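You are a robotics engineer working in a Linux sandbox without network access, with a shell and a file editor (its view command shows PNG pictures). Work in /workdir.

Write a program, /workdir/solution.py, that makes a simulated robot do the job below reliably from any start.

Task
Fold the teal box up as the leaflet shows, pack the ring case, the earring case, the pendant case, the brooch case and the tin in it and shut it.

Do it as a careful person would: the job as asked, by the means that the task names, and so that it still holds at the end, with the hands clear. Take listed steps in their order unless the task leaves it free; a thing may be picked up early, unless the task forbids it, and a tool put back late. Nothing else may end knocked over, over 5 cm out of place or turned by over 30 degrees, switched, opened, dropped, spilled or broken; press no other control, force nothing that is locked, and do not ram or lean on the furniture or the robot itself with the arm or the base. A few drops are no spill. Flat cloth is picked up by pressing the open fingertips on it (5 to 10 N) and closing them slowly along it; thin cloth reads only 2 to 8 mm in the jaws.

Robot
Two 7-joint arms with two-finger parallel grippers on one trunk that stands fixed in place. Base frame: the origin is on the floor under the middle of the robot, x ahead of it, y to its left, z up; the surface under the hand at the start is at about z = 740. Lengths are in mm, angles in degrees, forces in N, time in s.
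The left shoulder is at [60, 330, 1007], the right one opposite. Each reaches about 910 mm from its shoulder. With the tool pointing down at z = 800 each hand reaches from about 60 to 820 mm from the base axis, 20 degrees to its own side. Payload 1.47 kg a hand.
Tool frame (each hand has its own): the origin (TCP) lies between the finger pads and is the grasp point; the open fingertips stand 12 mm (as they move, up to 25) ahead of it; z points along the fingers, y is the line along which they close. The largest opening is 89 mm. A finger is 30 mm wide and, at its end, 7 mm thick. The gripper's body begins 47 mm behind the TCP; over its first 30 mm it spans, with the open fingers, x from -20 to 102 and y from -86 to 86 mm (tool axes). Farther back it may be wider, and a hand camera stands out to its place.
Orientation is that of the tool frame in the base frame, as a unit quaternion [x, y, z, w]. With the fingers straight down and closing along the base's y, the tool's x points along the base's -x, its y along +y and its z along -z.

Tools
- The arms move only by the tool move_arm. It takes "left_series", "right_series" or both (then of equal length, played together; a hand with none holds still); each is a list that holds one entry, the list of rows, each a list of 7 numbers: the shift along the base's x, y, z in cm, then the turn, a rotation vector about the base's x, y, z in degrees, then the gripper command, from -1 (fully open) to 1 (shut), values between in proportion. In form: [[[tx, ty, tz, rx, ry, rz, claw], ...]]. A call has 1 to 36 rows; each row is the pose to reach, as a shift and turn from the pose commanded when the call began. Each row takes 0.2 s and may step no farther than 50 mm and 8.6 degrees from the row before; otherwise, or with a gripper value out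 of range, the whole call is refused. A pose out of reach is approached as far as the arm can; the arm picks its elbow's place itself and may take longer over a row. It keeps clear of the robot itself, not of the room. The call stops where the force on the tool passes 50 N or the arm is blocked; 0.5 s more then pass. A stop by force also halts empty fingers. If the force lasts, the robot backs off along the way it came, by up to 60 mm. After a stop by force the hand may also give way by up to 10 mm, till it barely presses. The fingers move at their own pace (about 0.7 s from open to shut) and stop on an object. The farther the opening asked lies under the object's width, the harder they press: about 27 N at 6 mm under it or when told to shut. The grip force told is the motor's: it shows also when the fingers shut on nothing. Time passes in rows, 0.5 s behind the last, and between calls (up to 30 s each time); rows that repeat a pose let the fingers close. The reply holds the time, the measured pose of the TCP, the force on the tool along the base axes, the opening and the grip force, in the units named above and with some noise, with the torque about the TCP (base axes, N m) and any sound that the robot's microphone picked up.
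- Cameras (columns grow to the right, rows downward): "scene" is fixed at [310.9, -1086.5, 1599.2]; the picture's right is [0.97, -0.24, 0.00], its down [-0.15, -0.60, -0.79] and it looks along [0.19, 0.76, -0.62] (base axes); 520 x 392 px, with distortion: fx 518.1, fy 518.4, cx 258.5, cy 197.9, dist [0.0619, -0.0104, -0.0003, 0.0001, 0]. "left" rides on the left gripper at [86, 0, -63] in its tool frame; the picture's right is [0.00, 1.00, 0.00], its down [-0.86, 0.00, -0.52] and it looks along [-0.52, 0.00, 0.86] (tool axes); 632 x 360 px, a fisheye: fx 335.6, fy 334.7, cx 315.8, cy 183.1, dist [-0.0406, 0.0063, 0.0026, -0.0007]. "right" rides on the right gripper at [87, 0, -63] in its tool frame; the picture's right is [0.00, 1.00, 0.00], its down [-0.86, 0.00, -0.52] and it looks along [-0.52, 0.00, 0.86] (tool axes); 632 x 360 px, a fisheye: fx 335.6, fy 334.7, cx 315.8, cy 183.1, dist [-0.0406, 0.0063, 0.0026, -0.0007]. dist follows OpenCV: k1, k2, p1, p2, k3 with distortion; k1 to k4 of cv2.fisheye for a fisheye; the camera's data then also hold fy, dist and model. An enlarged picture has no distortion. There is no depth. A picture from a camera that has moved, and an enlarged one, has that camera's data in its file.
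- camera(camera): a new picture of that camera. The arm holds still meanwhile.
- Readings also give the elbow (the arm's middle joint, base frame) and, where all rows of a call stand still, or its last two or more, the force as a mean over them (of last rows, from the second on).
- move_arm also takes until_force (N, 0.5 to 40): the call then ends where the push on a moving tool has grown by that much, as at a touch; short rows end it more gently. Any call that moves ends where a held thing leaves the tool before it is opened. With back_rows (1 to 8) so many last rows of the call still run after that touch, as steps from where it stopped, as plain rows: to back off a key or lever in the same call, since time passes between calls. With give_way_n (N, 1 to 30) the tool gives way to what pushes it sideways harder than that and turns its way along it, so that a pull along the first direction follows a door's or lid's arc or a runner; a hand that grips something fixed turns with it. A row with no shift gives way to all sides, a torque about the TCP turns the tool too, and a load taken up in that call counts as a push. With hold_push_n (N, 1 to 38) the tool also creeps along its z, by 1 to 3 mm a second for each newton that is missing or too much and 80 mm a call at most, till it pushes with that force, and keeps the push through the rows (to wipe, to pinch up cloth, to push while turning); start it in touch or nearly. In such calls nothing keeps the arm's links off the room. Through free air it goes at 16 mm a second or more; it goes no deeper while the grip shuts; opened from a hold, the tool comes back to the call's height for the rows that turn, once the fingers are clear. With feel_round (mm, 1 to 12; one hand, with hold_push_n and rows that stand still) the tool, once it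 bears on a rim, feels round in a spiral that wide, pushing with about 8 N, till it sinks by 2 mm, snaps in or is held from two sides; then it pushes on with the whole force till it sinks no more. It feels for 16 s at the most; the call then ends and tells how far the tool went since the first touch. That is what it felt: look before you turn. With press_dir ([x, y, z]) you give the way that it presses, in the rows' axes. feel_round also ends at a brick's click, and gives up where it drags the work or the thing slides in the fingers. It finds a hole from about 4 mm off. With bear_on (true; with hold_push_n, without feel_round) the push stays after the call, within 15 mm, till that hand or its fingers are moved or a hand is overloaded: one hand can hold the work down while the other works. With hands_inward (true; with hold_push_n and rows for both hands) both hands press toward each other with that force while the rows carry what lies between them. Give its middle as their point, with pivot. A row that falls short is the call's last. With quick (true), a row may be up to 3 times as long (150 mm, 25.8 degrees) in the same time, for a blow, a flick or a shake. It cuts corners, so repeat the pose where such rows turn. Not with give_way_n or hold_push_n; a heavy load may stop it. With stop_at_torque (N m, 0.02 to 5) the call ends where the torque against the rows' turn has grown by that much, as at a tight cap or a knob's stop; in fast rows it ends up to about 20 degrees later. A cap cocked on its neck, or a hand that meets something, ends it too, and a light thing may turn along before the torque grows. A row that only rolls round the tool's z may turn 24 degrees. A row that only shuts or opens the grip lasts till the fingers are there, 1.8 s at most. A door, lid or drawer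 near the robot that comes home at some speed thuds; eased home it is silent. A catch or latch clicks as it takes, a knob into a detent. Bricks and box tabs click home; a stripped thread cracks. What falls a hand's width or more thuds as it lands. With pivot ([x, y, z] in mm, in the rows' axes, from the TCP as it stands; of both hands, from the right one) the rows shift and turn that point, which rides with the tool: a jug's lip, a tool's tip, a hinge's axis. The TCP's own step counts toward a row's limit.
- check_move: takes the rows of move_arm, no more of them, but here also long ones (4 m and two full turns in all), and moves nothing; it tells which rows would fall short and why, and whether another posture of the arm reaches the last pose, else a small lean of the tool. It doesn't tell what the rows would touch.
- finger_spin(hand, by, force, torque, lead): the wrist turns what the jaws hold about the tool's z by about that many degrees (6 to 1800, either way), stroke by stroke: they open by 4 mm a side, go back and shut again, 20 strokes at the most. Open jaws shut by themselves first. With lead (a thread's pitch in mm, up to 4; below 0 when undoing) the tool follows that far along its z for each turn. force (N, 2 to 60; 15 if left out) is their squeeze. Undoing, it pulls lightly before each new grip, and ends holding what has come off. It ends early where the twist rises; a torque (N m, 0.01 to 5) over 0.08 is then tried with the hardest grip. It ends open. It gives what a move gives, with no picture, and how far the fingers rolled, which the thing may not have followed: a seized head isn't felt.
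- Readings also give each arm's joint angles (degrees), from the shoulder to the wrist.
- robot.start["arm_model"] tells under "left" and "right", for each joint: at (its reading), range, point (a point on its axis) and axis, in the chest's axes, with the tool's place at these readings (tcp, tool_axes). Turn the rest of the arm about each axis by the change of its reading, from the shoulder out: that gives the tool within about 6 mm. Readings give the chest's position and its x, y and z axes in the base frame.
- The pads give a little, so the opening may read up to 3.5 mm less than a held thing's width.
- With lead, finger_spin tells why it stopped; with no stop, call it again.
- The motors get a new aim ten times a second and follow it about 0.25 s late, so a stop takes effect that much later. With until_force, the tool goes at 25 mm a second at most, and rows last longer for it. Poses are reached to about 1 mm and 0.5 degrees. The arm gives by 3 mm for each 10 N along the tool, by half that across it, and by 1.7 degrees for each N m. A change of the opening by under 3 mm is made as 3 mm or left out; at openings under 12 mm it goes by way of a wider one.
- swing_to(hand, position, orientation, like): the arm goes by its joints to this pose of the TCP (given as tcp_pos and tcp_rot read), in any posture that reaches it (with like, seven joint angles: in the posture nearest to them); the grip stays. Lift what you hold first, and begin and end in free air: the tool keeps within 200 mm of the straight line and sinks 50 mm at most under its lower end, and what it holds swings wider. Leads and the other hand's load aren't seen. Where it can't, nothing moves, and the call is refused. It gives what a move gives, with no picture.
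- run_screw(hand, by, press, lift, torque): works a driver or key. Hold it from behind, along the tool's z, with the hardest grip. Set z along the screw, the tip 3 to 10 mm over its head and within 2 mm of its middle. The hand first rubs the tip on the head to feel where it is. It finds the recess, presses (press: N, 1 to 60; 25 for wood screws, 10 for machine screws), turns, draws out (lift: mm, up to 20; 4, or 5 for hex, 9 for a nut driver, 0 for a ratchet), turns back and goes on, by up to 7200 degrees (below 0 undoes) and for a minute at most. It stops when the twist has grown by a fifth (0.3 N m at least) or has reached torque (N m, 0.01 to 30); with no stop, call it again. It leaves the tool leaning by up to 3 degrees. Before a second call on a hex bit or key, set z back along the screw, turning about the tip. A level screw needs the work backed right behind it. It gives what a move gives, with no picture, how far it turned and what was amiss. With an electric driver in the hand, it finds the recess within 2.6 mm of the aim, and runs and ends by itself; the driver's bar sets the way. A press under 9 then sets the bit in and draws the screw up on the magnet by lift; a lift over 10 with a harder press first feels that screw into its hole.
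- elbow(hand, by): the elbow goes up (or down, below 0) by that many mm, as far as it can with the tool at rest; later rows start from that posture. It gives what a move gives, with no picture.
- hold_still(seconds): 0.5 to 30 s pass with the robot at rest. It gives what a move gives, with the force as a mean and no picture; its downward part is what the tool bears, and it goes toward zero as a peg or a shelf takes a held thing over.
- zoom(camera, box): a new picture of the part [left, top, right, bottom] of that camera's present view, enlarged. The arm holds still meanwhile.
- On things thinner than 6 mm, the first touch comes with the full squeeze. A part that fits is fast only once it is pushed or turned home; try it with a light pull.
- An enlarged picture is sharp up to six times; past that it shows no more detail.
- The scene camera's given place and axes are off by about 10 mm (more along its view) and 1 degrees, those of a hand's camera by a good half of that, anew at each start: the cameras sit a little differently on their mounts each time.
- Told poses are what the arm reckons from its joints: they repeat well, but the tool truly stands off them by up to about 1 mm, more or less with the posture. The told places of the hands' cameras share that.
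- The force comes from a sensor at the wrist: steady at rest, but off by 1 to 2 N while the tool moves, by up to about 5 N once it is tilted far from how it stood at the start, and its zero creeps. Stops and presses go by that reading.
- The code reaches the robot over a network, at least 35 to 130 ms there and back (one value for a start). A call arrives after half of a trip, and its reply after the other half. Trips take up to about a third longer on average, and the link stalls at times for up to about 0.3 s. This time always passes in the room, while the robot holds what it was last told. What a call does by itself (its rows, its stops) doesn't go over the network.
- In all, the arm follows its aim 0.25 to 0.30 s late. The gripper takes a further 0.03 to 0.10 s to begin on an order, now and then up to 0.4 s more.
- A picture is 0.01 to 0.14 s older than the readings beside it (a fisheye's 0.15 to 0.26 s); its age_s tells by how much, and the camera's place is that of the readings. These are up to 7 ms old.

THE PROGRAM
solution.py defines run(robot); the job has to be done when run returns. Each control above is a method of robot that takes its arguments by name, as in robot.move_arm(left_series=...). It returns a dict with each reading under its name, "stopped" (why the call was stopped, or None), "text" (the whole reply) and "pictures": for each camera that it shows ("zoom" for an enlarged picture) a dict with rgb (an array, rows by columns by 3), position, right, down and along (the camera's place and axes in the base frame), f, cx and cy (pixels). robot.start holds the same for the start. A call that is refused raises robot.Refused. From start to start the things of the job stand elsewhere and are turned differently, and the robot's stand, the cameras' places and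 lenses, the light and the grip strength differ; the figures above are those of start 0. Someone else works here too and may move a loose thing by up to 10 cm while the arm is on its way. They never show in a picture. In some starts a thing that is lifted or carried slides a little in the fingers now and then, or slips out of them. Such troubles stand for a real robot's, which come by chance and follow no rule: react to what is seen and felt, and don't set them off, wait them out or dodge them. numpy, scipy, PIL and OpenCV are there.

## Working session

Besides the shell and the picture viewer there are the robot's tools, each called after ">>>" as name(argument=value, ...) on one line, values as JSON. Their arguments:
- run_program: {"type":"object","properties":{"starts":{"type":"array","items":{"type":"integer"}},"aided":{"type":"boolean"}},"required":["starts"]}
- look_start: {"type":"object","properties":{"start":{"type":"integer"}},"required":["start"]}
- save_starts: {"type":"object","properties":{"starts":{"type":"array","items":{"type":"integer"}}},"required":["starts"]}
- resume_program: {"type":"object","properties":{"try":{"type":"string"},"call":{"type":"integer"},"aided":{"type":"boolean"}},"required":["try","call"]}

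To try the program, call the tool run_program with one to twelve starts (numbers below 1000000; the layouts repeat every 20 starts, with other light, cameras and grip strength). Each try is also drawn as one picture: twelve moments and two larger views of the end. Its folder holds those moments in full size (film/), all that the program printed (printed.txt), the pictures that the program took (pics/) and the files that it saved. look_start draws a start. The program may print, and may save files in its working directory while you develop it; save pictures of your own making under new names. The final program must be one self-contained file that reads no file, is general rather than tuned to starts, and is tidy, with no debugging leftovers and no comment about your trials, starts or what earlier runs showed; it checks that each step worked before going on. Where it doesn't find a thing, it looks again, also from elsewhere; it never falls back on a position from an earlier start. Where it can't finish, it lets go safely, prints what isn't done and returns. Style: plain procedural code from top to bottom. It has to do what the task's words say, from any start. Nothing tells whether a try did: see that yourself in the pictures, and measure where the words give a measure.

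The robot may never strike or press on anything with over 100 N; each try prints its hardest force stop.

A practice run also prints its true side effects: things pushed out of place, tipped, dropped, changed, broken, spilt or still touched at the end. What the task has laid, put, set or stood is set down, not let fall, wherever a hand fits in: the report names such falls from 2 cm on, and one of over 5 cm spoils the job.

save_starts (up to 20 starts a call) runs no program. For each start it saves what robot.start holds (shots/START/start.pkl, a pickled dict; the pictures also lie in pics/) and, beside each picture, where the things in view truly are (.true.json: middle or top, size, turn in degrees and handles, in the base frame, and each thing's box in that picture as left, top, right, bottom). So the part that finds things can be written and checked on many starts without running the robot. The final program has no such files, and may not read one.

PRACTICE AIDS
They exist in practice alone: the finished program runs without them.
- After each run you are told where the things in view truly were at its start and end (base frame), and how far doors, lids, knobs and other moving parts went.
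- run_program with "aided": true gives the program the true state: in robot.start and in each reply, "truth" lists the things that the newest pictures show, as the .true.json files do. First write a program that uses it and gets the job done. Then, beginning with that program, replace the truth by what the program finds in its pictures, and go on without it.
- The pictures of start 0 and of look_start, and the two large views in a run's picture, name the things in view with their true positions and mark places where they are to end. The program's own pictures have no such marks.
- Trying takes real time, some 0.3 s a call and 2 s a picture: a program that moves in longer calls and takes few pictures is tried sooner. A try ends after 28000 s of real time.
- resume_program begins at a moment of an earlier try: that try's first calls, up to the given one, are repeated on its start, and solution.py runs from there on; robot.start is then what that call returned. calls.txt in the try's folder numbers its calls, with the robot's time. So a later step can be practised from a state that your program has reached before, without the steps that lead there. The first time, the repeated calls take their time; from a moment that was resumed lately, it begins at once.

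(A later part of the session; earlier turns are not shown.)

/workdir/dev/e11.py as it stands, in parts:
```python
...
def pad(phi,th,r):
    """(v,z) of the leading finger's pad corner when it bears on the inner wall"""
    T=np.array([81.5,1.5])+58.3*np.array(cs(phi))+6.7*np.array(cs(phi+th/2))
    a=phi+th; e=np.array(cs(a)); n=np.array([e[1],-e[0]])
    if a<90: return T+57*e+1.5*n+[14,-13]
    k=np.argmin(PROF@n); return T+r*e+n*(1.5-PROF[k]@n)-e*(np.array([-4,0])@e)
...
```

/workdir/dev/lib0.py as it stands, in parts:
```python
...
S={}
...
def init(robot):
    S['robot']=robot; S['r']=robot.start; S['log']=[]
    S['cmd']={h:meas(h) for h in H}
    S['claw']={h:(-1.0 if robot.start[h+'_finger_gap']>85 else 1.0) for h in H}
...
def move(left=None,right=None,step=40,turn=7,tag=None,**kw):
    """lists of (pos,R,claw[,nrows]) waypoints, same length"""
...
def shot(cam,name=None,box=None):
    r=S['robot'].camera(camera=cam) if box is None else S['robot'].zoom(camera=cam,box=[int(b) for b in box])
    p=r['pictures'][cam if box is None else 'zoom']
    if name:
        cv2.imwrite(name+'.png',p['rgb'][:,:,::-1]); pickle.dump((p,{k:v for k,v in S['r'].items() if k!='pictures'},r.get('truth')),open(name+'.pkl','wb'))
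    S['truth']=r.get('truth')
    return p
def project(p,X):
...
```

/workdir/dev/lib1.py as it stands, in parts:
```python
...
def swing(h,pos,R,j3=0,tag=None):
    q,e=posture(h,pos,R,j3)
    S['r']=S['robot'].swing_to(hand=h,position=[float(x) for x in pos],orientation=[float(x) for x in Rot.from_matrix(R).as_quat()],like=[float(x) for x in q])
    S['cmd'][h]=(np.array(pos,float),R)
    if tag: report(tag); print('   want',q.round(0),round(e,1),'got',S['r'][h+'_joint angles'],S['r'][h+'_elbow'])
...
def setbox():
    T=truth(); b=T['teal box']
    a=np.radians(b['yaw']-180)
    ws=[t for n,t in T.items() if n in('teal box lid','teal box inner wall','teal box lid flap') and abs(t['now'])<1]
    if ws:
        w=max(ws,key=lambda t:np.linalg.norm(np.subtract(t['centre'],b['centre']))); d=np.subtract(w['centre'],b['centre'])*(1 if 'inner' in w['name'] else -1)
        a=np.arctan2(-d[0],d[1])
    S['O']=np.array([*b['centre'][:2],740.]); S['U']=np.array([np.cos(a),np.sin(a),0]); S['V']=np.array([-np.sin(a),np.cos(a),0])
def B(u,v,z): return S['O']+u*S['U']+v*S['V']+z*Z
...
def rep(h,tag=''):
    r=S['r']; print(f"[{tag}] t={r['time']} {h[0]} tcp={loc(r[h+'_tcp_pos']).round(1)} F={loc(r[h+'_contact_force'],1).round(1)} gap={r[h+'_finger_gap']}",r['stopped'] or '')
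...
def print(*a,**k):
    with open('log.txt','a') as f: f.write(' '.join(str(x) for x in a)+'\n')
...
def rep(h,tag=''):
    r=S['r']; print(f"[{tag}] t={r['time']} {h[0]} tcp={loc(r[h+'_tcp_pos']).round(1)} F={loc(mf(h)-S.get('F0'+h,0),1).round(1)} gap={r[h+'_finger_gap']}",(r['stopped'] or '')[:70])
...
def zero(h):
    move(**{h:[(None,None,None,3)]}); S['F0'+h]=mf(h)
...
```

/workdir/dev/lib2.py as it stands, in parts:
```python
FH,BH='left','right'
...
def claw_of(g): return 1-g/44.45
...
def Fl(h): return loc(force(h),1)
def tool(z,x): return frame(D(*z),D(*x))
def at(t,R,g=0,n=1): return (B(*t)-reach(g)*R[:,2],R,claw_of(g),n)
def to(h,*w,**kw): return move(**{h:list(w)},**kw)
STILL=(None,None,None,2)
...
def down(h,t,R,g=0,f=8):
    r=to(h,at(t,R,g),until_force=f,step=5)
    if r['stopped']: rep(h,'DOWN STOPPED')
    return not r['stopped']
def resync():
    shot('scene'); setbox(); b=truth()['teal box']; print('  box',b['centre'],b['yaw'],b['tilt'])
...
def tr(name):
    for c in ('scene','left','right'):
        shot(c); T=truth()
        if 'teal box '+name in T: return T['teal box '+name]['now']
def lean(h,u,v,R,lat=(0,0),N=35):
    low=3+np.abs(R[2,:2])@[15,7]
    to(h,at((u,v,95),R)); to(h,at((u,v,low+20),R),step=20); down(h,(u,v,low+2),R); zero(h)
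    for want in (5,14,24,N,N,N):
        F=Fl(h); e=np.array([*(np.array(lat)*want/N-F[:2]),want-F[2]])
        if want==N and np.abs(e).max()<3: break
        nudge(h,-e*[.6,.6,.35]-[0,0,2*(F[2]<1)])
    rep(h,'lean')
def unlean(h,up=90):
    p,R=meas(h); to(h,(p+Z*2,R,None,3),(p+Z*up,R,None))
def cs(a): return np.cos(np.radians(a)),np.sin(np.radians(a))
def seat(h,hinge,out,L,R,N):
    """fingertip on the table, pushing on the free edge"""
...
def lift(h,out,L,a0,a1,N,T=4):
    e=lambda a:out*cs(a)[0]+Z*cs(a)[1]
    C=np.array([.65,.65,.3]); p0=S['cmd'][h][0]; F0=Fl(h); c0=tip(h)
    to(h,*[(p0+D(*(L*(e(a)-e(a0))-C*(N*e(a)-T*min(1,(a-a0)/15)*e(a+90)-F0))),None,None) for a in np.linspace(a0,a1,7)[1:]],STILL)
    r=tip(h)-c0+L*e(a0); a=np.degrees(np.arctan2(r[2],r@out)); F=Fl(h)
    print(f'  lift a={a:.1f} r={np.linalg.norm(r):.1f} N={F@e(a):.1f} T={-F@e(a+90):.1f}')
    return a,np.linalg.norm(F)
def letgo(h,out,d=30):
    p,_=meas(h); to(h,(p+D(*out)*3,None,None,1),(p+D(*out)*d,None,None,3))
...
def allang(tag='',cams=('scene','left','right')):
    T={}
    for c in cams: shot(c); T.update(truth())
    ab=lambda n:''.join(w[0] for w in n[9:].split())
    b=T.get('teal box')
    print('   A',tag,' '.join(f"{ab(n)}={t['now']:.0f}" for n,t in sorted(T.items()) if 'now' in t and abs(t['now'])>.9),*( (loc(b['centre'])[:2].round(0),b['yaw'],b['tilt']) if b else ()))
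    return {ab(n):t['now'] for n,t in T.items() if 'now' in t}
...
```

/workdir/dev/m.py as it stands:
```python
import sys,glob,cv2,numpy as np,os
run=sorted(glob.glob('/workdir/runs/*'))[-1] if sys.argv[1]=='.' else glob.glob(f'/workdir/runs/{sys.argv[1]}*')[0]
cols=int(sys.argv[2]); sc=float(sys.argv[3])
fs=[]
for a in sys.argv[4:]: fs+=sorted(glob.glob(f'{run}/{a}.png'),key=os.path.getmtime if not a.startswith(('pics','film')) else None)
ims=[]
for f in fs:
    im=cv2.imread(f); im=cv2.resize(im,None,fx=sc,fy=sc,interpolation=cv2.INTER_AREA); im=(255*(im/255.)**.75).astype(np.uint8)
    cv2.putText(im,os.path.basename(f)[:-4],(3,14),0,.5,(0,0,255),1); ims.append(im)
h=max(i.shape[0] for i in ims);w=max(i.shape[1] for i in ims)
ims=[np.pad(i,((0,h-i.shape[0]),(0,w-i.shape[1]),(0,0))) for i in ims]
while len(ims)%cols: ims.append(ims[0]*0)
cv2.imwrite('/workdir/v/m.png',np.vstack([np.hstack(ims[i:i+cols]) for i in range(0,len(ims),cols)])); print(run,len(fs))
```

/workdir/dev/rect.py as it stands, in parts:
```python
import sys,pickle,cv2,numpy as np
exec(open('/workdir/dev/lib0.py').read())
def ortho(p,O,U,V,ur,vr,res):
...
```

```bash
cd /workdir; dev/L; python3 dev/m.py . 3 1 a 'b*' 'r*'
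```

```text
   RESYNC right [ -6.4  -5.2 -18.9] [0.0, 0.0, 0.0]
[lean] t=209.6 r tcp=[  1.7 -54.4  29.8] F=[-3.1 -8.4 33.3] gap=0.0 
  box [537.0, 14.0, 741.0] -180.0 0
[seat] t=225.6 l tcp=[  0.2 207.6  24.7] F=[-1.1 14.8  4.9] gap=0.0 
  lift a=42.9 r=59.6 N=15.0 T=3.1
   A  iw=29 lfe=72 ls=61 rfe=75 rs=66 wt=16 [1. 1.] -180.0 0
   A rest iw=10 ls=61 rfe=75 rs=66 wt=2 [1. 1.] -180.0 0
[seat] t=239.2 l tcp=[ -0.1 210.4  24.8] F=[-2.   6.8  3.5] gap=0.0 
  lift a=61.6 r=65.0 N=16.2 T=4.3
   A  iw=47 ls=61 rfe=75 rs=66 wt=13 [1. 2.] -180.0 0
  ANG a {'inner wall': 47.2, 'wall top': 12.4, 'left side': 61.2, 'right side': 65.7, 'right front ear': 75.0} [538.0, 16.0, 741.0] -180.0 tilt 0
   A ready iw=48 ls=61 rfe=75 rs=66 wt=12 [1. 2.] -180.0 0
[10 60] t=243.7 l tcp=[  0.1 179.5  79.9] F=[-0.1  2.2  0.2] gap=0.0 
   A  fw=8 iw=43 ls=61 rfe=75 rs=66 wt=13 [1. 2.] -180.0 0
[20 60] t=245.6 l tcp=[ -0.1 166.3  93.7] F=[ 0.6  2.5 -0.4] gap=0.0 
   A  fw=16 iw=46 lfe=72 ls=61 rfe=75 rs=66 wt=14 [1. 2.] -180.0 0
[35 60] t=247.5 l tcp=[ -0.  142.7 113.2] F=[-0.3  2.1 -0.3] gap=0.0 
   A  fw=33 iw=45 lfe=72 ls=61 rfe=75 rs=66 wt=14 [1. 2.] -180.0 0
  ANG b2 {'inner wall': 44.9, 'wall top': 13.8, 'front wall': 33.1, 'left side': 61.2, 'right front ear': 75.0, 'left front ear': 71.8, 'right side': 65.7} [538.0, 16.0, 741.0] -180.0 tilt 0
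[50 60] t=249.5 l tcp=[  0.4 114.6 124.6] F=[-0.7  1.8  1.2] gap=0.0 
   A  fw=50 iw=45 lfe=72 ls=61 rfe=75 rs=66 wt=14 [1. 2.] -180.0 0
[65 60] t=251.5 l tcp=[  0.5  85.6 126.8] F=[1.2 1.3 1.6] gap=0.0 
   A  fw=66 iw=46 lfe=76 ls=60 rfe=78 rs=66 wt=14 [1. 2.] -180.0 0
[80 60] t=253.4 l tcp=[ -0.5  58.8 123. ] F=[0.8 0.5 1.9] gap=0.0 
   A  fw=82 iw=45 lfe=90 ls=60 rfe=86 rs=66 wt=13 [1. 2.] -180.0 0
[90 62] t=255.3 l tcp=[  0.4  42.  115.7] F=[0.2 0.6 2.5] gap=0.0 
   A  fw=93 iw=45 lfe=106 ls=61 rfe=104 rs=66 wt=13 [1. 2.] -180.0 0
  ANG b6 {'inner wall': 45.1, 'wall top': 12.7, 'front wall': 92.6, 'right front ear': 104.3, 'left side': 60.7, 'left front ear': 106.4, 'right side': 66.3} [538.0, 16.0, 741.0] -180.0 tilt 0
[90 75] t=257.4 l tcp=[  1.1  59.3 105.4] F=[ 0.1 -1.3  5.1] gap=47.5 
   A  fw=99 iw=48 lfe=120 ls=64 rfe=119 rs=66 wt=13 [1. 2.] -180.0 0
[90 90] t=259.3 l tcp=[ 1.4 54.5 98.4] F=[-2.5 -3.9 13.6] gap=49.0 
   A  fw=100 iw=53 lfe=125 ls=65 rfe=124 rs=68 wt=13 [1. 2.] -180.0 0
  ANG b8 {'inner wall': 53.0, 'wall top': 12.9, 'front wall': 100.4, 'right front ear': 124.1, 'left front ear': 125.4, 'left side': 65.4, 'right side': 67.9} [538.0, 16.0, 741.0] -180.0 tilt 0
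[90 105] t=261.9 l tcp=[ 2.  58.8 82.8] F=[ 0.4 -2.9  8.4] gap=50.4 
   A  fw=95 iw=57 lfe=117 ls=64 rfe=116 rs=67 wt=13 [1. 2.] -180.0 0
[90 120] t=264.3 l tcp=[ 1.5 63.3 71.9] F=[1.1 0.  4.9] gap=45.4 
   A  fw=98 iw=48 lfe=115 ls=65 rfe=114 rs=67 wt=10 [1. 2.] -180.0 0
[90 135] t=266.8 l tcp=[ 1.8 64.9 70.4] F=[-3.3  1.4 14.4] gap=40.3 
   A  fw=98 iw=52 lfe=118 ls=65 rfe=117 rs=67 wt=9 [1. 2.] -180.0 0
  ANG b11 {'wall top': 9.4, 'inner wall': 52.4, 'front wall': 98.5, 'right front ear': 116.9, 'left front ear': 117.8, 'left side': 65.4, 'right side': 67.1} [538.0, 16.0, 741.0] -180.0 tilt 0
[90 150] t=269.0 l tcp=[ 2.6 67.6 68.9] F=[-5.6  1.  21.7] gap=33.8 
   A  fw=100 iw=56 lfe=122 ls=66 rfe=121 rs=68 wt=10 [1. 2.] -180.0 0
[90 165] t=270.9 l tcp=[ 3.  68.3 67.5] F=[-7.1 -1.2 27.2] gap=33.1 
   A  fw=99 iw=58 lfe=122 ls=67 rfe=122 rs=68 wt=10 [1. 2.] -180.0 0
[90 180] t=272.8 l tcp=[ 3.4 68.9 66. ] F=[-7.2 -2.9 29.7] gap=33.5 
   A  fw=99 iw=60 lfe=124 ls=67 rfe=123 rs=68 wt=10 [1. 2.] -180.0 0
  ANG b14 {'wall top': 9.8, 'inner wall': 60.1, 'front wall': 99.1, 'left front ear': 123.5, 'right front ear': 122.8, 'left side': 67.5, 'right side': 68.5} [538.0, 16.0, 741.0] -180.0 tilt 0
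/workdir/runs/015_start0 11
```

View /workdir/v/m.png

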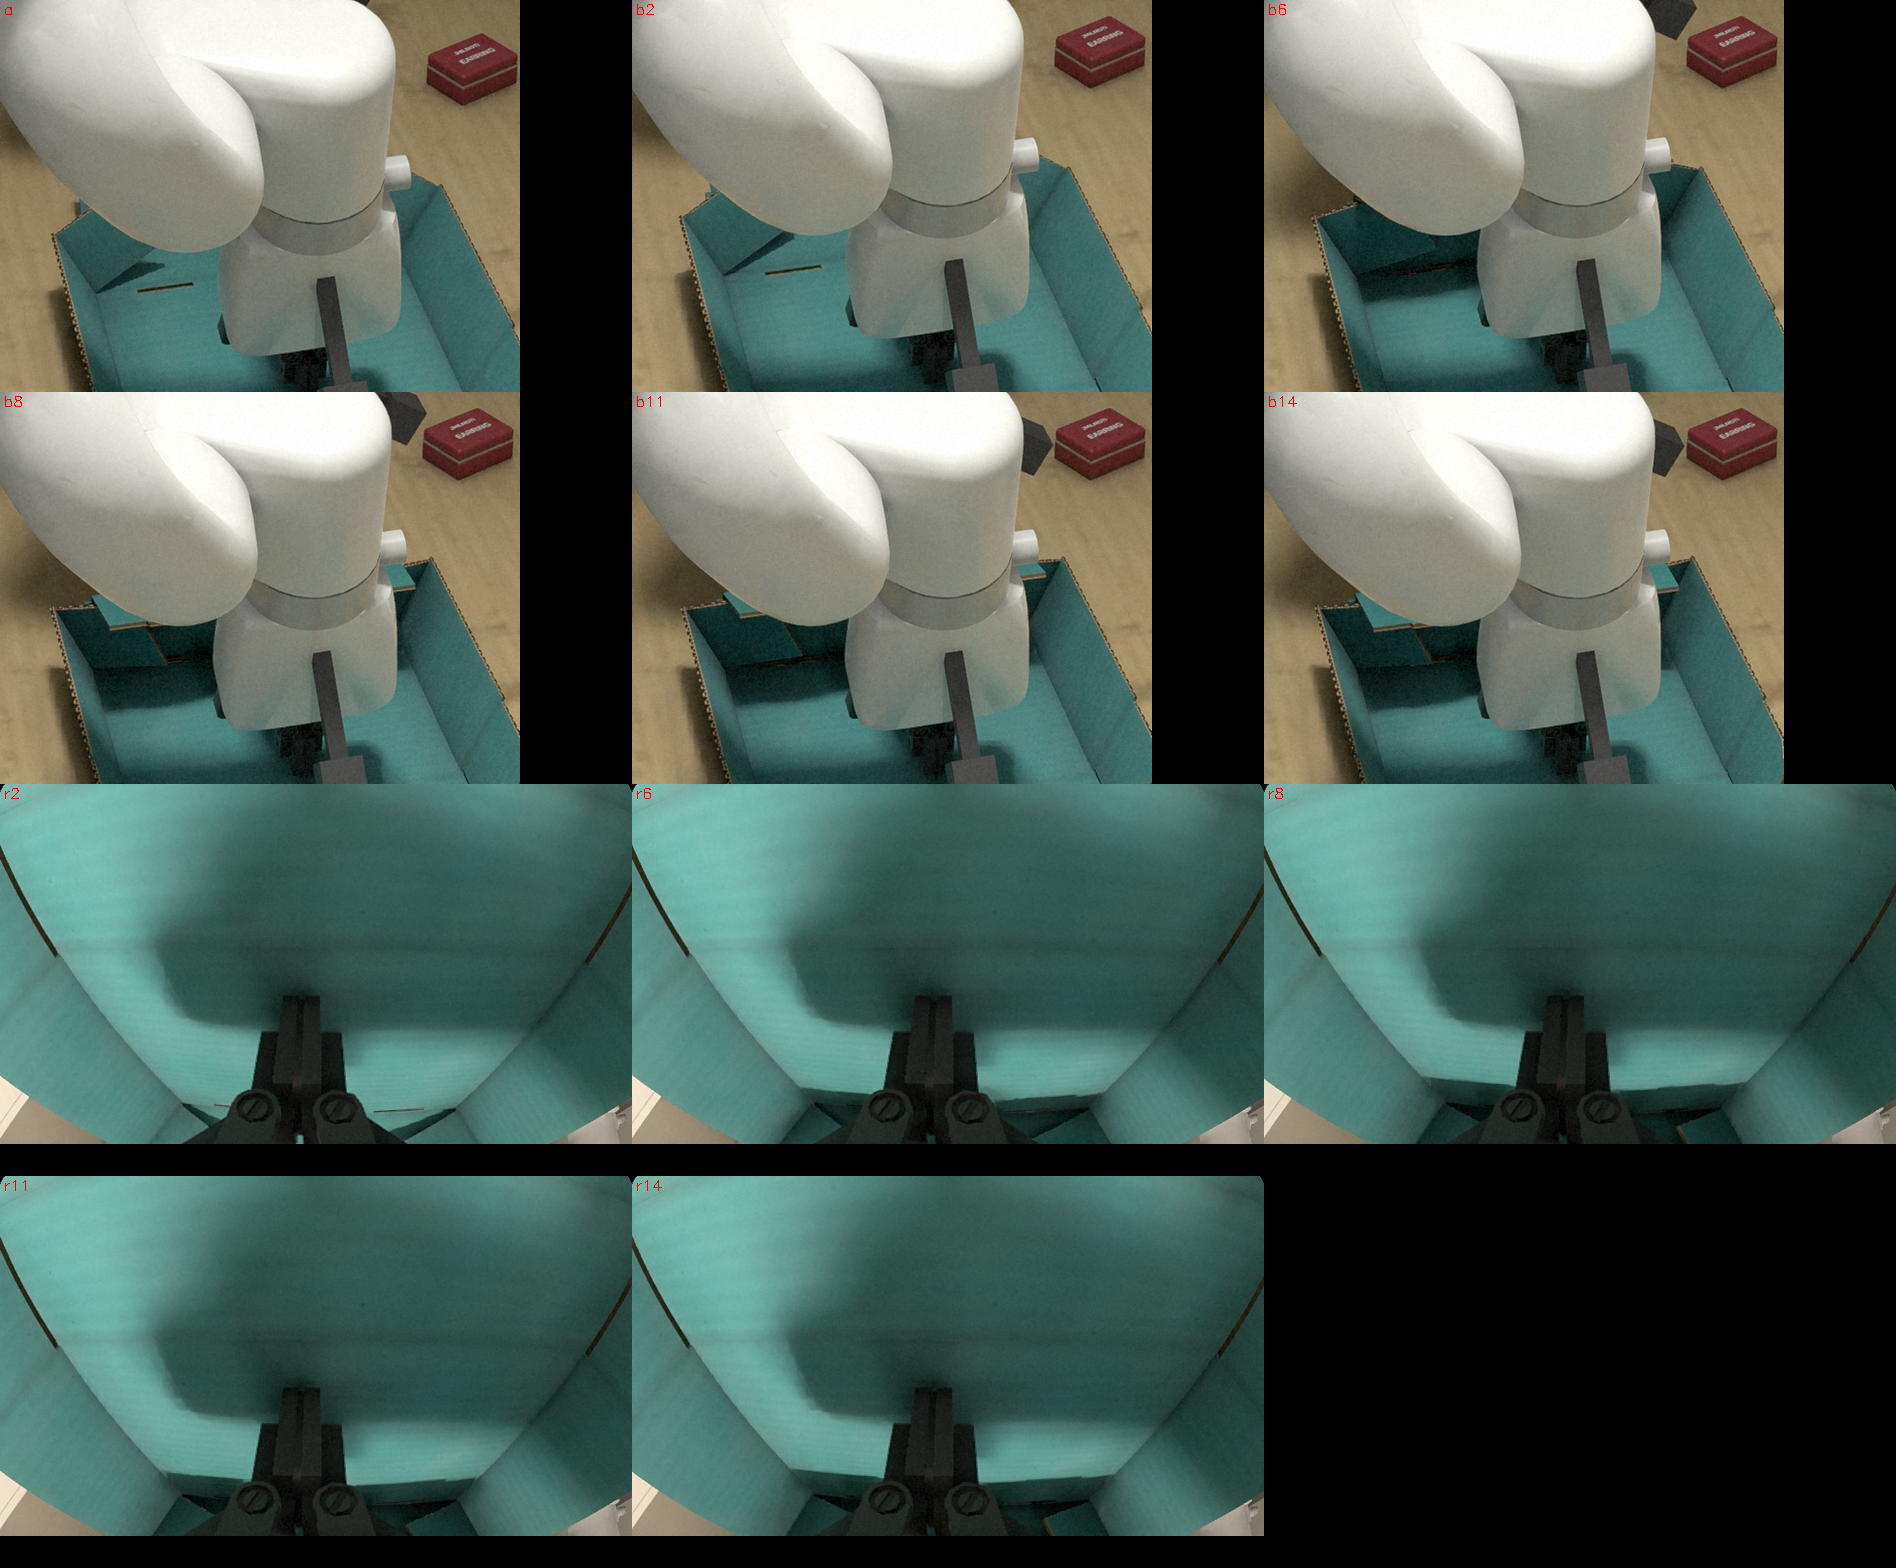

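```bash
cd /workdir; dev/L 010 170 | grep -v TXT | tail -40
```

```text
[edge] t=44.1 r tcp=[-163.6  -29.9   24.2] F=[-13.3  -0.9   4.2] gap=0.0 
  edge at 56.764663911015305 z -0.7447395005050339 -0.6709828508649025
  lift a=11.7 r=56.5 N=10.5 T=2.9
  lift a=25.5 r=55.9 N=14.7 T=4.0
  lift a=49.0 r=52.2 N=-0.1 T=0.0
  lift a=54.8 r=45.6 N=-0.0 T=0.1
  lift a=70.5 r=41.2 N=-0.1 T=0.0
rest 6.6
[539.0, 15.0, 741.0]
[] t=52.8 l tcp=[32.1 57.3 30.7] F=[ 4.7  1.  27.9] gap=0.0 
  over cmd=95 is=93.7 M=138 F=[-2.8  1.   0.5] 93.5
  rest 31.1 [-0.2  0.1  1.1]
  over cmd=95 is=95.3 M=131 F=[-2.6  1.1  1.4] 94.8
   after dwell 20 [-2.1  0.2  1.3]
  rest 31.7 [-0.3  0.5  1.4]
  over cmd=95 is=94.4 M=107 F=[-2.1  0.4  1.7] 94.4
  rest 31.2 [-0.3  0.8  1.5]
  over cmd=130 is=128.9 M=141 F=[-1.8  0.2  2.3] 127.1
  rest 51.4 [-0.5  0.7  1.4]
  over cmd=150 is=146.0 M=507 F=[-6.  -2.5  8.1] 142.7
  rest 63.6 [-0.4 -0.6  1.6]
  over cmd=165 is=157.4 M=1136 F=[-11.7  -6.6  19.4] 154.9
  rest 80.9 [-0.1  0.   0.2]
  over cmd=178 is=165.2 M=1265 F=[-11.   -7.   22.8] 161.7
  rest 89.9 [ 0.1  0.  -0.1]
  over cmd=178 is=165.2 M=1245 F=[-10.4  -7.1  22.6] 161.7
   after dwell 15 [-10.1  -6.9  22.5]
  rest 96.8 [ 0.3 -0.1  0.2]
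later 96.7
  ANG side-1 {'right side': 96.7, 'right back ear': -45.2, 'right front ear': -45.2} [539.0, 15.0, 741.0] 179.0 tilt 0
  ear 90 [-1.9 -2.5  0.4] -1.3
  rest -4.6
  ear 125 [ 0.5 -0.1 -2.5] -4.4
  rest 1.5
  ear 150 [ 0.1 -0.3 -3.5] -6.1
  rest 1.2
  ANG ears {'front wall': 0.7, 'right side': 97.0, 'right back ear': -6.3, 'left front ear': 1.0, 'right front ear': -44.9} [560.0, 28.0, 741.0] -177.0 tilt 0
[] t=199.6 l tcp=[32.6 57.8 35.7] F=[-0.1  0.3  0.2] gap=0.0 
[] t=202.6 l tcp=[-36.6  58.   36.1] F=[0.1 0.1 0. ] gap=0.0 
{'name': 'teal box', 'centre': [560.0, 28.0, 742.0], 'size': [203.0, 163.0, 3.0], 'yaw': -177.0, 'tilt': 0, 'foot_top_z': [740.0, 743.0]}
```

```bash
cd /workdir; cat dev/rect.py; python3 - <<'E'
import sys,pickle,cv2,numpy as np
exec(open('dev/lib0.py').read())
ims=[]
for s in (2,12,13,14,15,17,18,5,10,1,8,16):
    st=pickle.load(open(f'shots/{s}/start.pkl','rb')); p=st['pictures']['scene']
    ys,xs=np.meshgrid(np.arange(650,-650,-2.8),np.arange(1000,150,-2.8))
    uv=project(p,np.c_[xs.ravel(),ys.ravel(),np.full(xs.size,740)]).reshape(*xs.shape,2).astype(np.float32)
    im=cv2.remap(p['rgb'],uv[...,0],uv[...,1],cv2.INTER_LINEAR)[:,:,::-1].copy()
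    for x in range(200,1000,100):
        r=int((1000-x)/2.8); cv2.line(im,(0,r),(12,r),(0,0,255)); cv2.line(im,(226,r),(238,r),(0,0,255)); cv2.putText(im,str(x),(14,r+4),0,.35,(0,0,255))
    cv2.putText(im,str(s),(420,20),0,.6,(0,0,255),2); ims.append(im)
cv2.imwrite('v/m.png',np.vstack([np.hstack(ims[i:i+3]) for i in range(0,12,3)]))
E
```

```text
import sys,pickle,cv2,numpy as np
exec(open('/workdir/dev/lib0.py').read())
def ortho(p,O,U,V,ur,vr,res):
    u=np.arange(ur[0],ur[1],res);v=np.arange(vr[1],vr[0],-res);uu,vv=np.meshgrid(u,v)
    X=np.array(O)+uu.reshape(-1,1)*np.array(U)+vv.reshape(-1,1)*np.array(V)
    q=project(p,X).reshape(*uu.shape,2).astype(np.float32)
    return cv2.remap(np.ascontiguousarray(p['rgb'][:,:,::-1]),q[...,0],q[...,1],cv2.INTER_CUBIC)
def grid(im,ur,vr,res,st=10,lab=20):
    im=im.copy();o=im.copy()
    for u in range(int(np.ceil(ur[0]/st))*st,int(ur[1]),st):
        x=int((u-ur[0])/res);cv2.line(o,(x,0),(x,9999),(0,255,255) if u%lab==0 else (0,160,160),1)
    for v in range(int(np.ceil(vr[0]/st))*st,int(vr[1]),st):
        y=int((vr[1]-v)/res);cv2.line(o,(0,y),(9999,y),(0,255,255) if v%lab==0 else (0,160,160),1)
    im=cv2.addWeighted(im,.8,o,.2,0)
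    for u in range(int(np.ceil(ur[0]/lab))*lab,int(ur[1]),lab): cv2.putText(im,str(u),(int((u-ur[0])/res)-8,10),0,.35,(0,0,255),1)
    for v in range(int(np.ceil(vr[0]/lab))*lab,int(vr[1]),lab): cv2.putText(im,str(v),(0,int((vr[1]-v)/res)+4),0,.35,(0,0,255),1)
    return im
def gam(im,g=.55): return (255*(im/255.)**g).astype(np.uint8)
```

View /workdir/v/m.png

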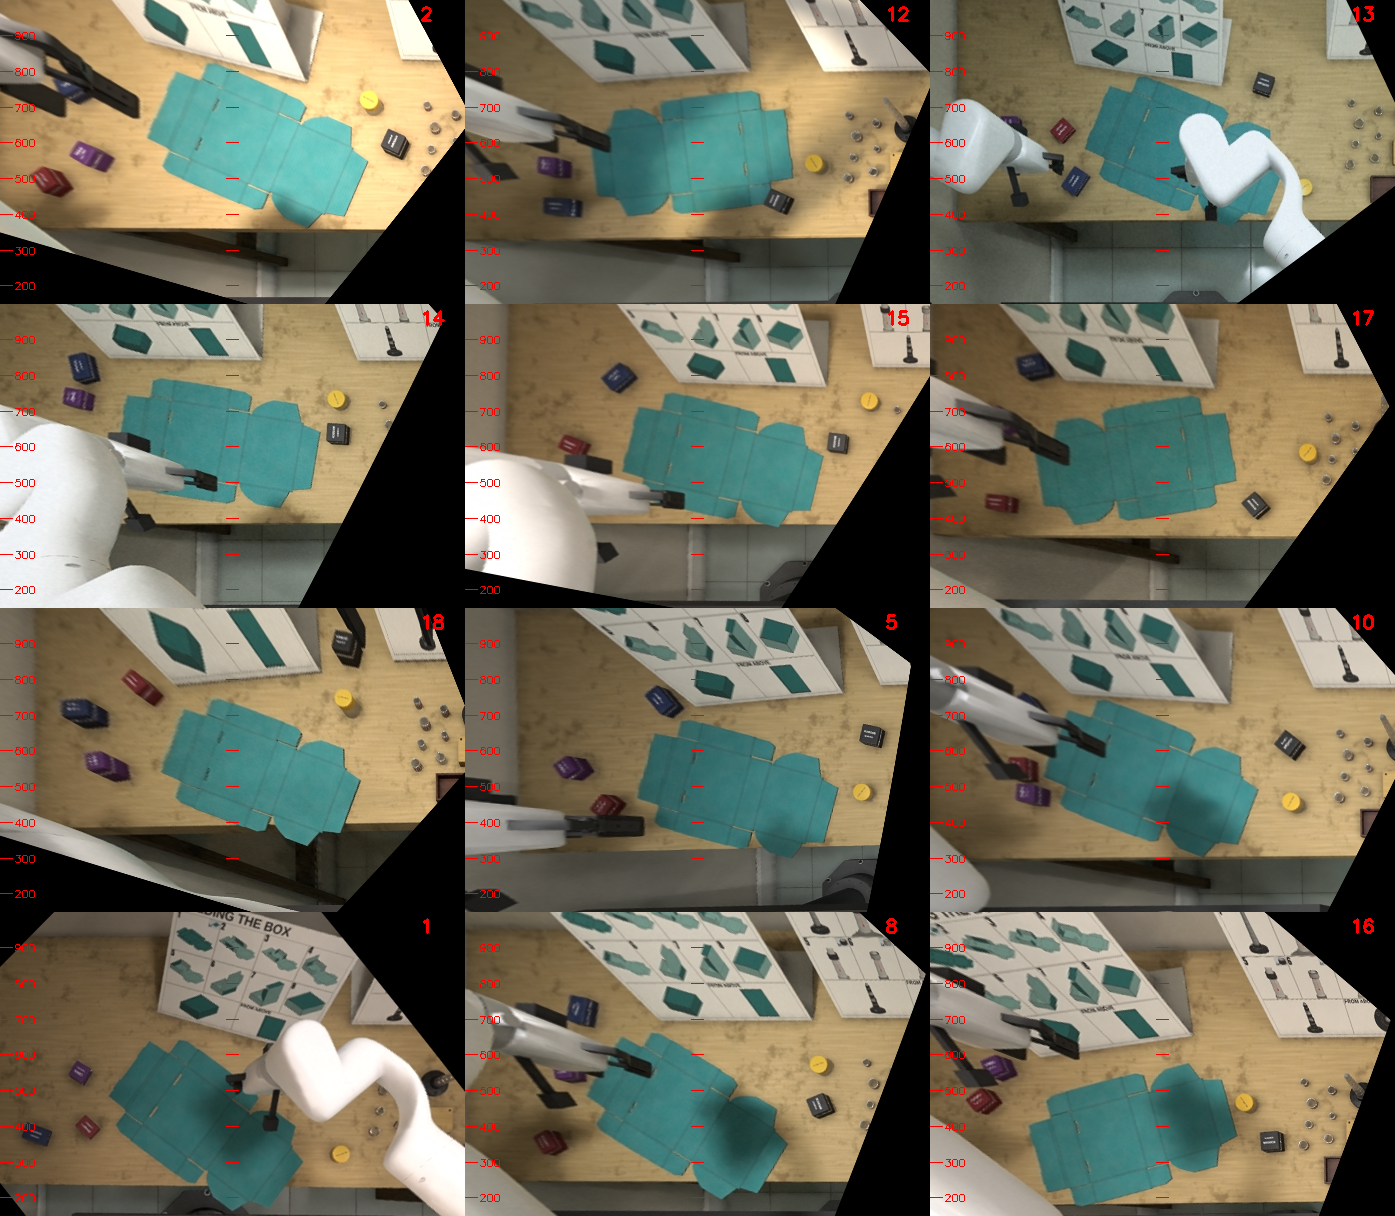

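```bash
cd /workdir; cat > dev/lib3.py <<'E'
def side(h,su,R,name,fmax=14):
    out=np.array([su,0,0.]); hinge=np.array([su*101.5,(35 if h==FH else -35),1.5])
    to(h,at(hinge+out*70+Z*100,R),at(hinge+out*70+Z*60,R))
    seat(h,hinge,out,58,R,14); lift(h,out,58,0,36,14); letgo(h,out,22)
    seat(h,hinge,out,58,R,7); a,f=lift(h,out,58,12,60,7)
    r=50
    def P(a):
        c,s=cs(a); return hinge+out*((58 if a<90 else r)*c+1.5*s+7)+Z*(58*s-8 if a<90 else r*s-1.5*c)
    to(h,*[at(P(a),R) for a in np.arange(68,140,7.5)],at(P(142),R),STILL)
    for a in np.arange(146,175,4):
        c,s=cs(a); n=Fl(h)@(out*s-Z*c); print('  over',a-4,n.round(1),Fl(h).round(1),tr(name))
        if n>fmax: break
        to(h,at(P(a),R),STILL)
    to(h,*[at(P(b),R) for b in np.arange(a-10,85,-9)],at(P(90)+Z*3+out*15,R),at(P(90)+out*40+Z*8,R),at(P(90)+out*40+Z*50,R),step=15); allang('side rest')
def ear(h,su,sv,lean_,name):
    R=tool((np.tan(np.radians(lean_)),-sv*.3,-1),(0,sv,0))
    P=lambda u,v,z=14:at((su*u,sv*(78.3+v),z),R)
    to(h,P(146,62,100),P(146,62,70)); down(h,(su*146,sv*140.3,14),R); zero(h)
    for w in (((108,62),),((95,60),),((84,54),(74,45),(66,33),(62,15)),((66,-8),(72,-26))):
        to(h,*[P(*p) for p in w],STILL,step=10); print('  ear',w[-1],Fl(h).round(1),tr(name),tr(name.split()[0]+' side'))
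    to(h,P(64,0),P(60,30),P(56,50),P(56,50,100),step=12); print('  rest',tr(name),tr(name.split()[0]+' side'))
PROF=np.array([[0,0],[-7,0],[-14,10],[-14,40.]])
def pad(phi,th,r):
    """(v,z) of the leading finger's pad corner when it bears on the inner wall"""
    wt=np.interp(th,[0,60,110,180],[0,13,20,90])
    T=np.array([81.5,1.5])+58.3*np.array(cs(phi))+6.7*np.array(cs(phi+wt))
    a=phi+th; e=np.array(cs(a)); n=np.array([e[1],-e[0]])
    if a<90: return T+57*e+1.5*n+[14,-13]
    k=np.argmin(PROF@n); return T+r*e+n*(1.5-PROF[k]@n)-e*(np.array([-4,0])@e)
def frontup(h):
    R=tool((0,.05,-1),(1,0,0)); out=np.array([0,1.,0]); hinge=np.array([0,145,1.5])
    to(h,at((0,215,110),R),at(hinge+out*70+Z*60,R))
    seat(h,hinge,out,58.5,R,16); lift(h,out,58.5,0,40,16,5); letgo(h,out,22)
    seat(h,hinge,out,58.5,R,8); lift(h,out,58.5,12,60,8,5)
    R=tool((0,0,-1),(1,0,0))
    to(h,*[at((0,*pad(phi,60,47)),R) for phi in np.arange(8,86,7)],STILL); rep(h,'front up'); allang()
E
cat > dev/e12.py <<'E'
def run(robot):
    init(robot); setbox()
    RF=tool((0,-.3,-1),(0,1,0)); RB=tool((0,.3,-1),(0,-1,0))
    VF=tool((0,0,-1),(0,1,0)); VB=tool((0,0,-1),(0,-1,0))
    swing(FH,B(0,150,200),RF,0); swing(BH,B(0,-60,200),RB,0)
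    move(left=(None,None,1,4),right=(None,None,1,4))
    lean(BH,-20,-55,RB,lat=(-7,0)); resync()
    side(FH,1,tool((.1,0,-1),(0,1,0)),'left side')
    to(FH,at((100,150,110),RF)); unlean(BH); to(BH,at((-100,-100,110),VB))
    lean(FH,20,55,RF,lat=(7,0)); resync()
    side(BH,-1,tool((-.05,0,-1),(0,-1,0)),'right side'); resync()
    ear(BH,-1,-1,0,'right back ear')
    ear(BH,1,-1,5,'left back ear')
    to(BH,at((0,-150,110),RB)); unlean(FH); to(FH,at((0,150,110),RF))
    lean(BH,0,-40,RB,lat=(0,-8)); resync()
    ear(FH,1,1,0,'left front ear')
    ear(FH,-1,1,0,'right front ear')
    frontup(FH); h=FH; R=tool((0,0,-1),(1,0,0))
    for i,(phi,th,r) in enumerate([(90,62,47),(90,75,46),(90,90,45),(90,105,43),(90,120,41),(90,135,39),(90,150,38),(90,165,38),(90,180,38)]):
        v,z=pad(phi,th,r); g=0 if th<70 else 85-v-(4 if th==180 else 0)
        to(h,at((0,v+g/2,z),R,g,3),STILL); rep(h,f'{phi} {th}'); allang()
        if np.linalg.norm(Fl(h))>30: break
E
cat dev/lib0.py dev/lib1.py dev/lib2.py dev/lib3.py dev/e12.py > solution.py
```

```text
(no output)
```

>>> run_program(starts=[0], aided=true)

```text
start 0: the program ran to its end; ended at 281 s after 246 calls; force stops 0; side effects: order box is still touched; order box front is still touched; order box roll is still touched; order box inner is still touched; picture: runs/016_start0/film.png
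truly, at the start (base frame, mm): teal box middle [536.0, 15.0, 741.0], turned 177.0 degrees; ring case middle [496.0, 320.0, 756.0], turned 15.0 degrees; teal box inside top [536.0, 14.0, 743.0], turned 177.0 degrees; earring case middle [749.0, 296.0, 753.0], turned 25.0 degrees; pendant case middle [498.0, 411.0, 753.0], turned 91.0 degrees; brooch case middle [573.0, -449.0, 754.0], turned -118.0 degrees; tin middle [664.0, -342.0, 752.0], turned 113.0 degrees; teal box inner wall middle [544.0, 190.0, 741.0], turned to -0.0 degrees (shut 90.0, open 0.0); teal box wall top middle [542.0, 158.0, 741.0], turned to -0.0 degrees (shut 90.0, open 0.0); teal box right front ear middle [410.0, 129.0, 741.0], turned to -0.0 degrees (shut 90.0, open 0.0); teal box front wall middle [541.0, 126.0, 741.0], turned to -0.0 degrees (shut 90.0, open 0.0); teal box right lid wing middle [407.0, -199.0, 741.0], turned to 0.0 degrees (shut 90.0, open 0.0); teal box right back ear middle [401.0, -86.0, 741.0], turned to 0.0 degrees (shut 90.0, open 0.0); teal box lid middle [526.0, -201.0, 741.0], turned to 0.0 degrees (shut 90.0, open 0.0); teal box back wall middle [531.0, -95.0, 741.0], turned to -0.0 degrees (shut 90.0, open 0.0); teal box left front ear middle [671.0, 117.0, 741.0], turned to -0.0 degrees (shut 90.0, open 0.0)
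truly, at the end (base frame, mm): teal box middle [539.0, 20.0, 741.0], turned -179.0 degrees; ring case middle [496.0, 320.0, 756.0], turned 15.0 degrees; earring case middle [749.0, 296.0, 753.0], turned 25.0 degrees; pendant case middle [498.0, 411.0, 753.0], turned 91.0 degrees; brooch case middle [573.0, -449.0, 754.0], turned -118.0 degrees; tin middle [664.0, -342.0, 752.0], turned 113.0 degrees; teal box wall top middle [538.0, 98.0, 803.0], turned to 14.3 degrees (shut 90.0, open 0.0); teal box inner wall middle [538.0, 69.0, 802.0], turned to 80.7 degrees (shut 90.0, open 0.0); teal box front wall middle [538.0, 100.0, 771.0], turned to 92.6 degrees (shut 90.0, open 0.0); teal box back wall middle [541.0, -91.0, 741.0], turned to 0.0 degrees (shut 90.0, open 0.0); teal box left back ear middle [618.0, -63.0, 775.0], turned to 78.0 degrees (shut 90.0, open 0.0); teal box left front ear middle [616.0, 92.0, 775.0], turned to 103.9 degrees (shut 90.0, open 0.0); teal box right front ear middle [460.0, 86.0, 774.0], turned to 113.0 degrees (shut 90.0, open 0.0); teal box left side middle [646.0, 21.0, 770.0], turned to 80.1 degrees (shut 90.0, open 0.0); teal box right side middle [434.0, 19.0, 770.0], turned to 82.7 degrees (shut 90.0, open 0.0); teal box right back ear middle [417.0, -83.0, 768.0], turned to -39.0 degrees (shut 90.0, open 0.0)
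truly, parts that move: teal box inner wall turns from 90 (shut) to 0 (open) degrees: -0 at the start, -0 to 80.7 on the way, 80.7 at the end; teal box wall top turns from 90 (shut) to 0 (open) degrees: -0 at the start, -1.7 to 14.7 on the way, 14.3 at the end; teal box right front ear turns from 90 (shut) to 0 (open) degrees: -0 at the start, -77.8 to 150.7 on the way, 113 at the end; teal box front wall turns from 90 (shut) to 0 (open) degrees: -0 at the start, -0 to 92.7 on the way, 92.6 at the end; teal box right lid wing turns from 90 (shut) to 0 (open) degrees: 0 at the start, 0 to 0 on the way, 0 at the end; teal box right back ear turns from 90 (shut) to 0 (open) degrees: 0 at the start, -77.8 to 0 on the way, -39 at the end; teal box lid turns from 90 (shut) to 0 (open) degrees: 0 at the start, 0 to 0 on the way, -0 at the end; teal box back wall turns from 90 (shut) to 0 (open) degrees: -0 at the start, -0 to -0 on the way, 0 at the end
```

```bash
cd /workdir; dev/L
```

```text
[lean] t=25.9 r tcp=[-16.9 -61.4  29.6] F=[-7.8 -0.4 32. ] gap=0.0 
  box [538.0, 16.0, 741.0] 178.0 0
[seat] t=42.7 l tcp=[161.3  38.8  25.1] F=[12.9  0.7  0.5] gap=0.0 
  lift a=36.2 r=56.6 N=10.1 T=3.7
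[seat] t=56.5 l tcp=[168.6  35.2  26.6] F=[ 9.3 -1.5  1.9] gap=0.0 
  lift a=58.9 r=57.1 N=5.2 T=2.5
  over 142 4.8 [ 4.5 -0.7  2.7] 137.8
  over 146 5.4 [3.6 0.4 4.2] 139.7
  over 150 6.8 [3.7 0.4 5.7] 142.0
  over 154 8.7 [3.9 0.7 7.8] 143.8
  over 158 10.2 [3.7 0.9 9.6] 146.0
  over 162 12.0 [ 2.8  1.6 11.7] 147.5
  over 166 14.2 [ 0.8  2.5 14.3] 150.0
   A side rest lbe=-18 lfe=-18 ls=87 [-1.  1.] 179.0 0
[lean] t=92.5 l tcp=[19.6 62.8 30.4] F=[ 4.3  0.  30.9] gap=0.0 
  box [537.0, 17.0, 741.0] 179.0 0
[seat] t=104.1 r tcp=[-163.7  -35.3   24.3] F=[-12.7  -1.6   6.4] gap=0.0 
  lift a=36.1 r=55.9 N=11.5 T=4.0
[seat] t=117.4 r tcp=[-169.9  -35.1   24.4] F=[-6.2 -0.5  3.2] gap=0.0 
  lift a=61.3 r=57.2 N=6.3 T=3.3
  over 142 4.9 [-5.  -0.9  2.5] 137.4
  over 146 6.7 [-5.7 -1.4  4.5] 140.3
  over 150 8.2 [-7.  -2.1  5.8] 142.6
  over 154 11.1 [-8.2 -2.9  8.7] 145.7
  over 158 12.7 [-8.7 -3.4 10.5] 148.3
  over 162 12.9 [-8.1 -3.5 11.3] 153.7
  over 166 9.0 [-5.4 -1.4  8.2] 158.3
  over 170 13.3 [-8.  -3.1 12.5] 160.2
   A side rest lfe=-18 ls=87 rbe=-39 rfe=-39 rs=94 [ 2. -1.] -180.0 0
  box [539.0, 16.0, 741.0] -180.0 0
  ear (108, 62) [ 0.  -0.1 -0. ] -39.1 None
  ear (95, 60) [-0.   0.  -0.1] -39.1 None
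  ear (62, 15) [-0.1 -0.   0. ] -39.1 93.5
  ear (72, -26) [ 0.1 -0.  -0. ] -39.1 93.5
  rest -39.1 93.5
  ear (108, 62) [ 0.2 -2.4  1.3] 4.8 87.2
  ear (95, 60) [-0.2 -2.7  1.1] 17.3 87.8
  ear (62, 15) [ 0.4 -0.8 -0.2] 88.8 87.0
  ear (72, -26) [-0.4 -0.3 -0. ] 149.5 82.2
  rest 78.1 81.4
[lean] t=195.9 r tcp=[  0.4 -44.7  29.6] F=[-1.  -8.3 30.5] gap=0.0 
  box [539.0, 18.0, 741.0] -179.0 0
  ear (108, 62) [0.4 3.4 1.5] 5.6 84.9
  ear (95, 60) [-0.1  3.   1.2] 18.9 85.6
  ear (62, 15) [ 0.1  0.9 -0.1] 92.1 86.3
  ear (72, -26) [-0.4  0.   0.1] 149.6 82.9
  rest 78.3 81.8
  ear (108, 62) [-0.1  5.  -1. ] 0.9 92.8
  ear (95, 60) [0.7 3.3 0.2] 20.5 86.4
  ear (62, 15) [-0.2  1.  -0.3] 92.8 87.0
  ear (72, -26) [0.7 0.2 0.2] 150.6 84.9
  rest 79.2 84.0
[seat] t=250.1 l tcp=[  0.6 208.3  24.8] F=[-0.2 15.5  2.8] gap=0.0 
  lift a=43.4 r=58.1 N=16.1 T=3.4
[seat] t=264.4 l tcp=[  0.6 211.1  24.8] F=[0.  7.2 2.2] gap=0.0 
  lift a=59.2 r=63.2 N=18.7 T=5.8
[front up] t=270.0 l tcp=[  0.2  52.2 120.5] F=[0.4 0.4 1.8] gap=0.0 
   A  fw=86 iw=46 lbe=78 lfe=89 ls=80 rbe=-39 rfe=89 rs=83 wt=12 [0. 2.] -179.0 0
[90 62] t=271.9 l tcp=[ -0.2  44.3 114.8] F=[-0.1  2.7  1. ] gap=0.0 
   A  fw=91 iw=47 lbe=78 lfe=94 ls=80 rfe=96 rs=83 wt=13 [0. 2.] -179.0 0
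[90 75] t=273.8 l tcp=[ -0.2  60.2 104.6] F=[-0.7 -1.1  2.3] gap=44.6 
   A  fw=89 iw=63 lbe=78 lfe=89 ls=80 rbe=-39 rfe=89 rs=83 wt=13 [0. 2.] -179.0 0
[90 90] t=275.7 l tcp=[ 0.2 60.1 91.9] F=[ 0.  -0.9  1.9] gap=44.6 
   A  fw=87 iw=79 lbe=78 lfe=89 ls=80 rbe=-39 rfe=89 rs=83 wt=13 [0. 2.] -179.0 0
[90 105] t=278.3 l tcp=[ 1.5 61.2 89.5] F=[-5.   4.1 14. ] gap=43.9 stopped in row 5 (left hand): the held thing left the tool; the comman
   A  fw=91 iw=78 lbe=78 lfe=97 ls=80 rbe=-39 rfe=100 rs=83 wt=12 [0. 2.] -179.0 0
[90 120] t=280.7 l tcp=[ 2.  65.  86.7] F=[-9.4  6.9 28.9] gap=42.5 
   A  fw=93 iw=81 lbe=78 lfe=104 ls=80 rbe=-39 rfe=113 rs=83 wt=14 [0. 2.] -179.0 0
```

```bash
cd /workdir; awk '$2>269 && $2<272.5' runs/016_start0/calls.txt; cat > dev/e13.py <<'E'
def run(robot):
    init(robot); setbox(); resync(); h=FH; R=tool((0,0,-1),(1,0,0))
    for i,(phi,th,r,b) in enumerate([(90,62,47,0),(90,75,46,98),(90,90,45,98),(90,105,44,98),(90,118,43,96),(90,130,42,88),(90,142,41,85),(90,154,40,84),(90,166,40,83),(90,180,40,82),(90,180,40,80)]):
        v,z=pad(phi,th,r); g=0 if th<70 else b-v
        if i==10: v+=4; g=0
        to(h,at((0,v+g/2,z),R,g,3),STILL); rep(h,f'{phi} {th} {v:.0f} {z:.0f} {g:.0f}'); allang()
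        if np.linalg.norm(Fl(h))>30: break
    to(h,(None,None,claw_of(30),4)); to(h,(S['cmd'][h][0]+Z*90,None,None)); allang('end')
E
cat dev/lib0.py dev/lib1.py dev/lib2.py dev/lib3.py dev/e13.py > solution.py
```

```text
223 270.0 s move_arm
224 270.1 s camera
225 270.2 s camera
226 270.3 s camera
227 271.9 s move_arm
228 272.0 s camera
229 272.1 s camera
230 272.1 s camera
```

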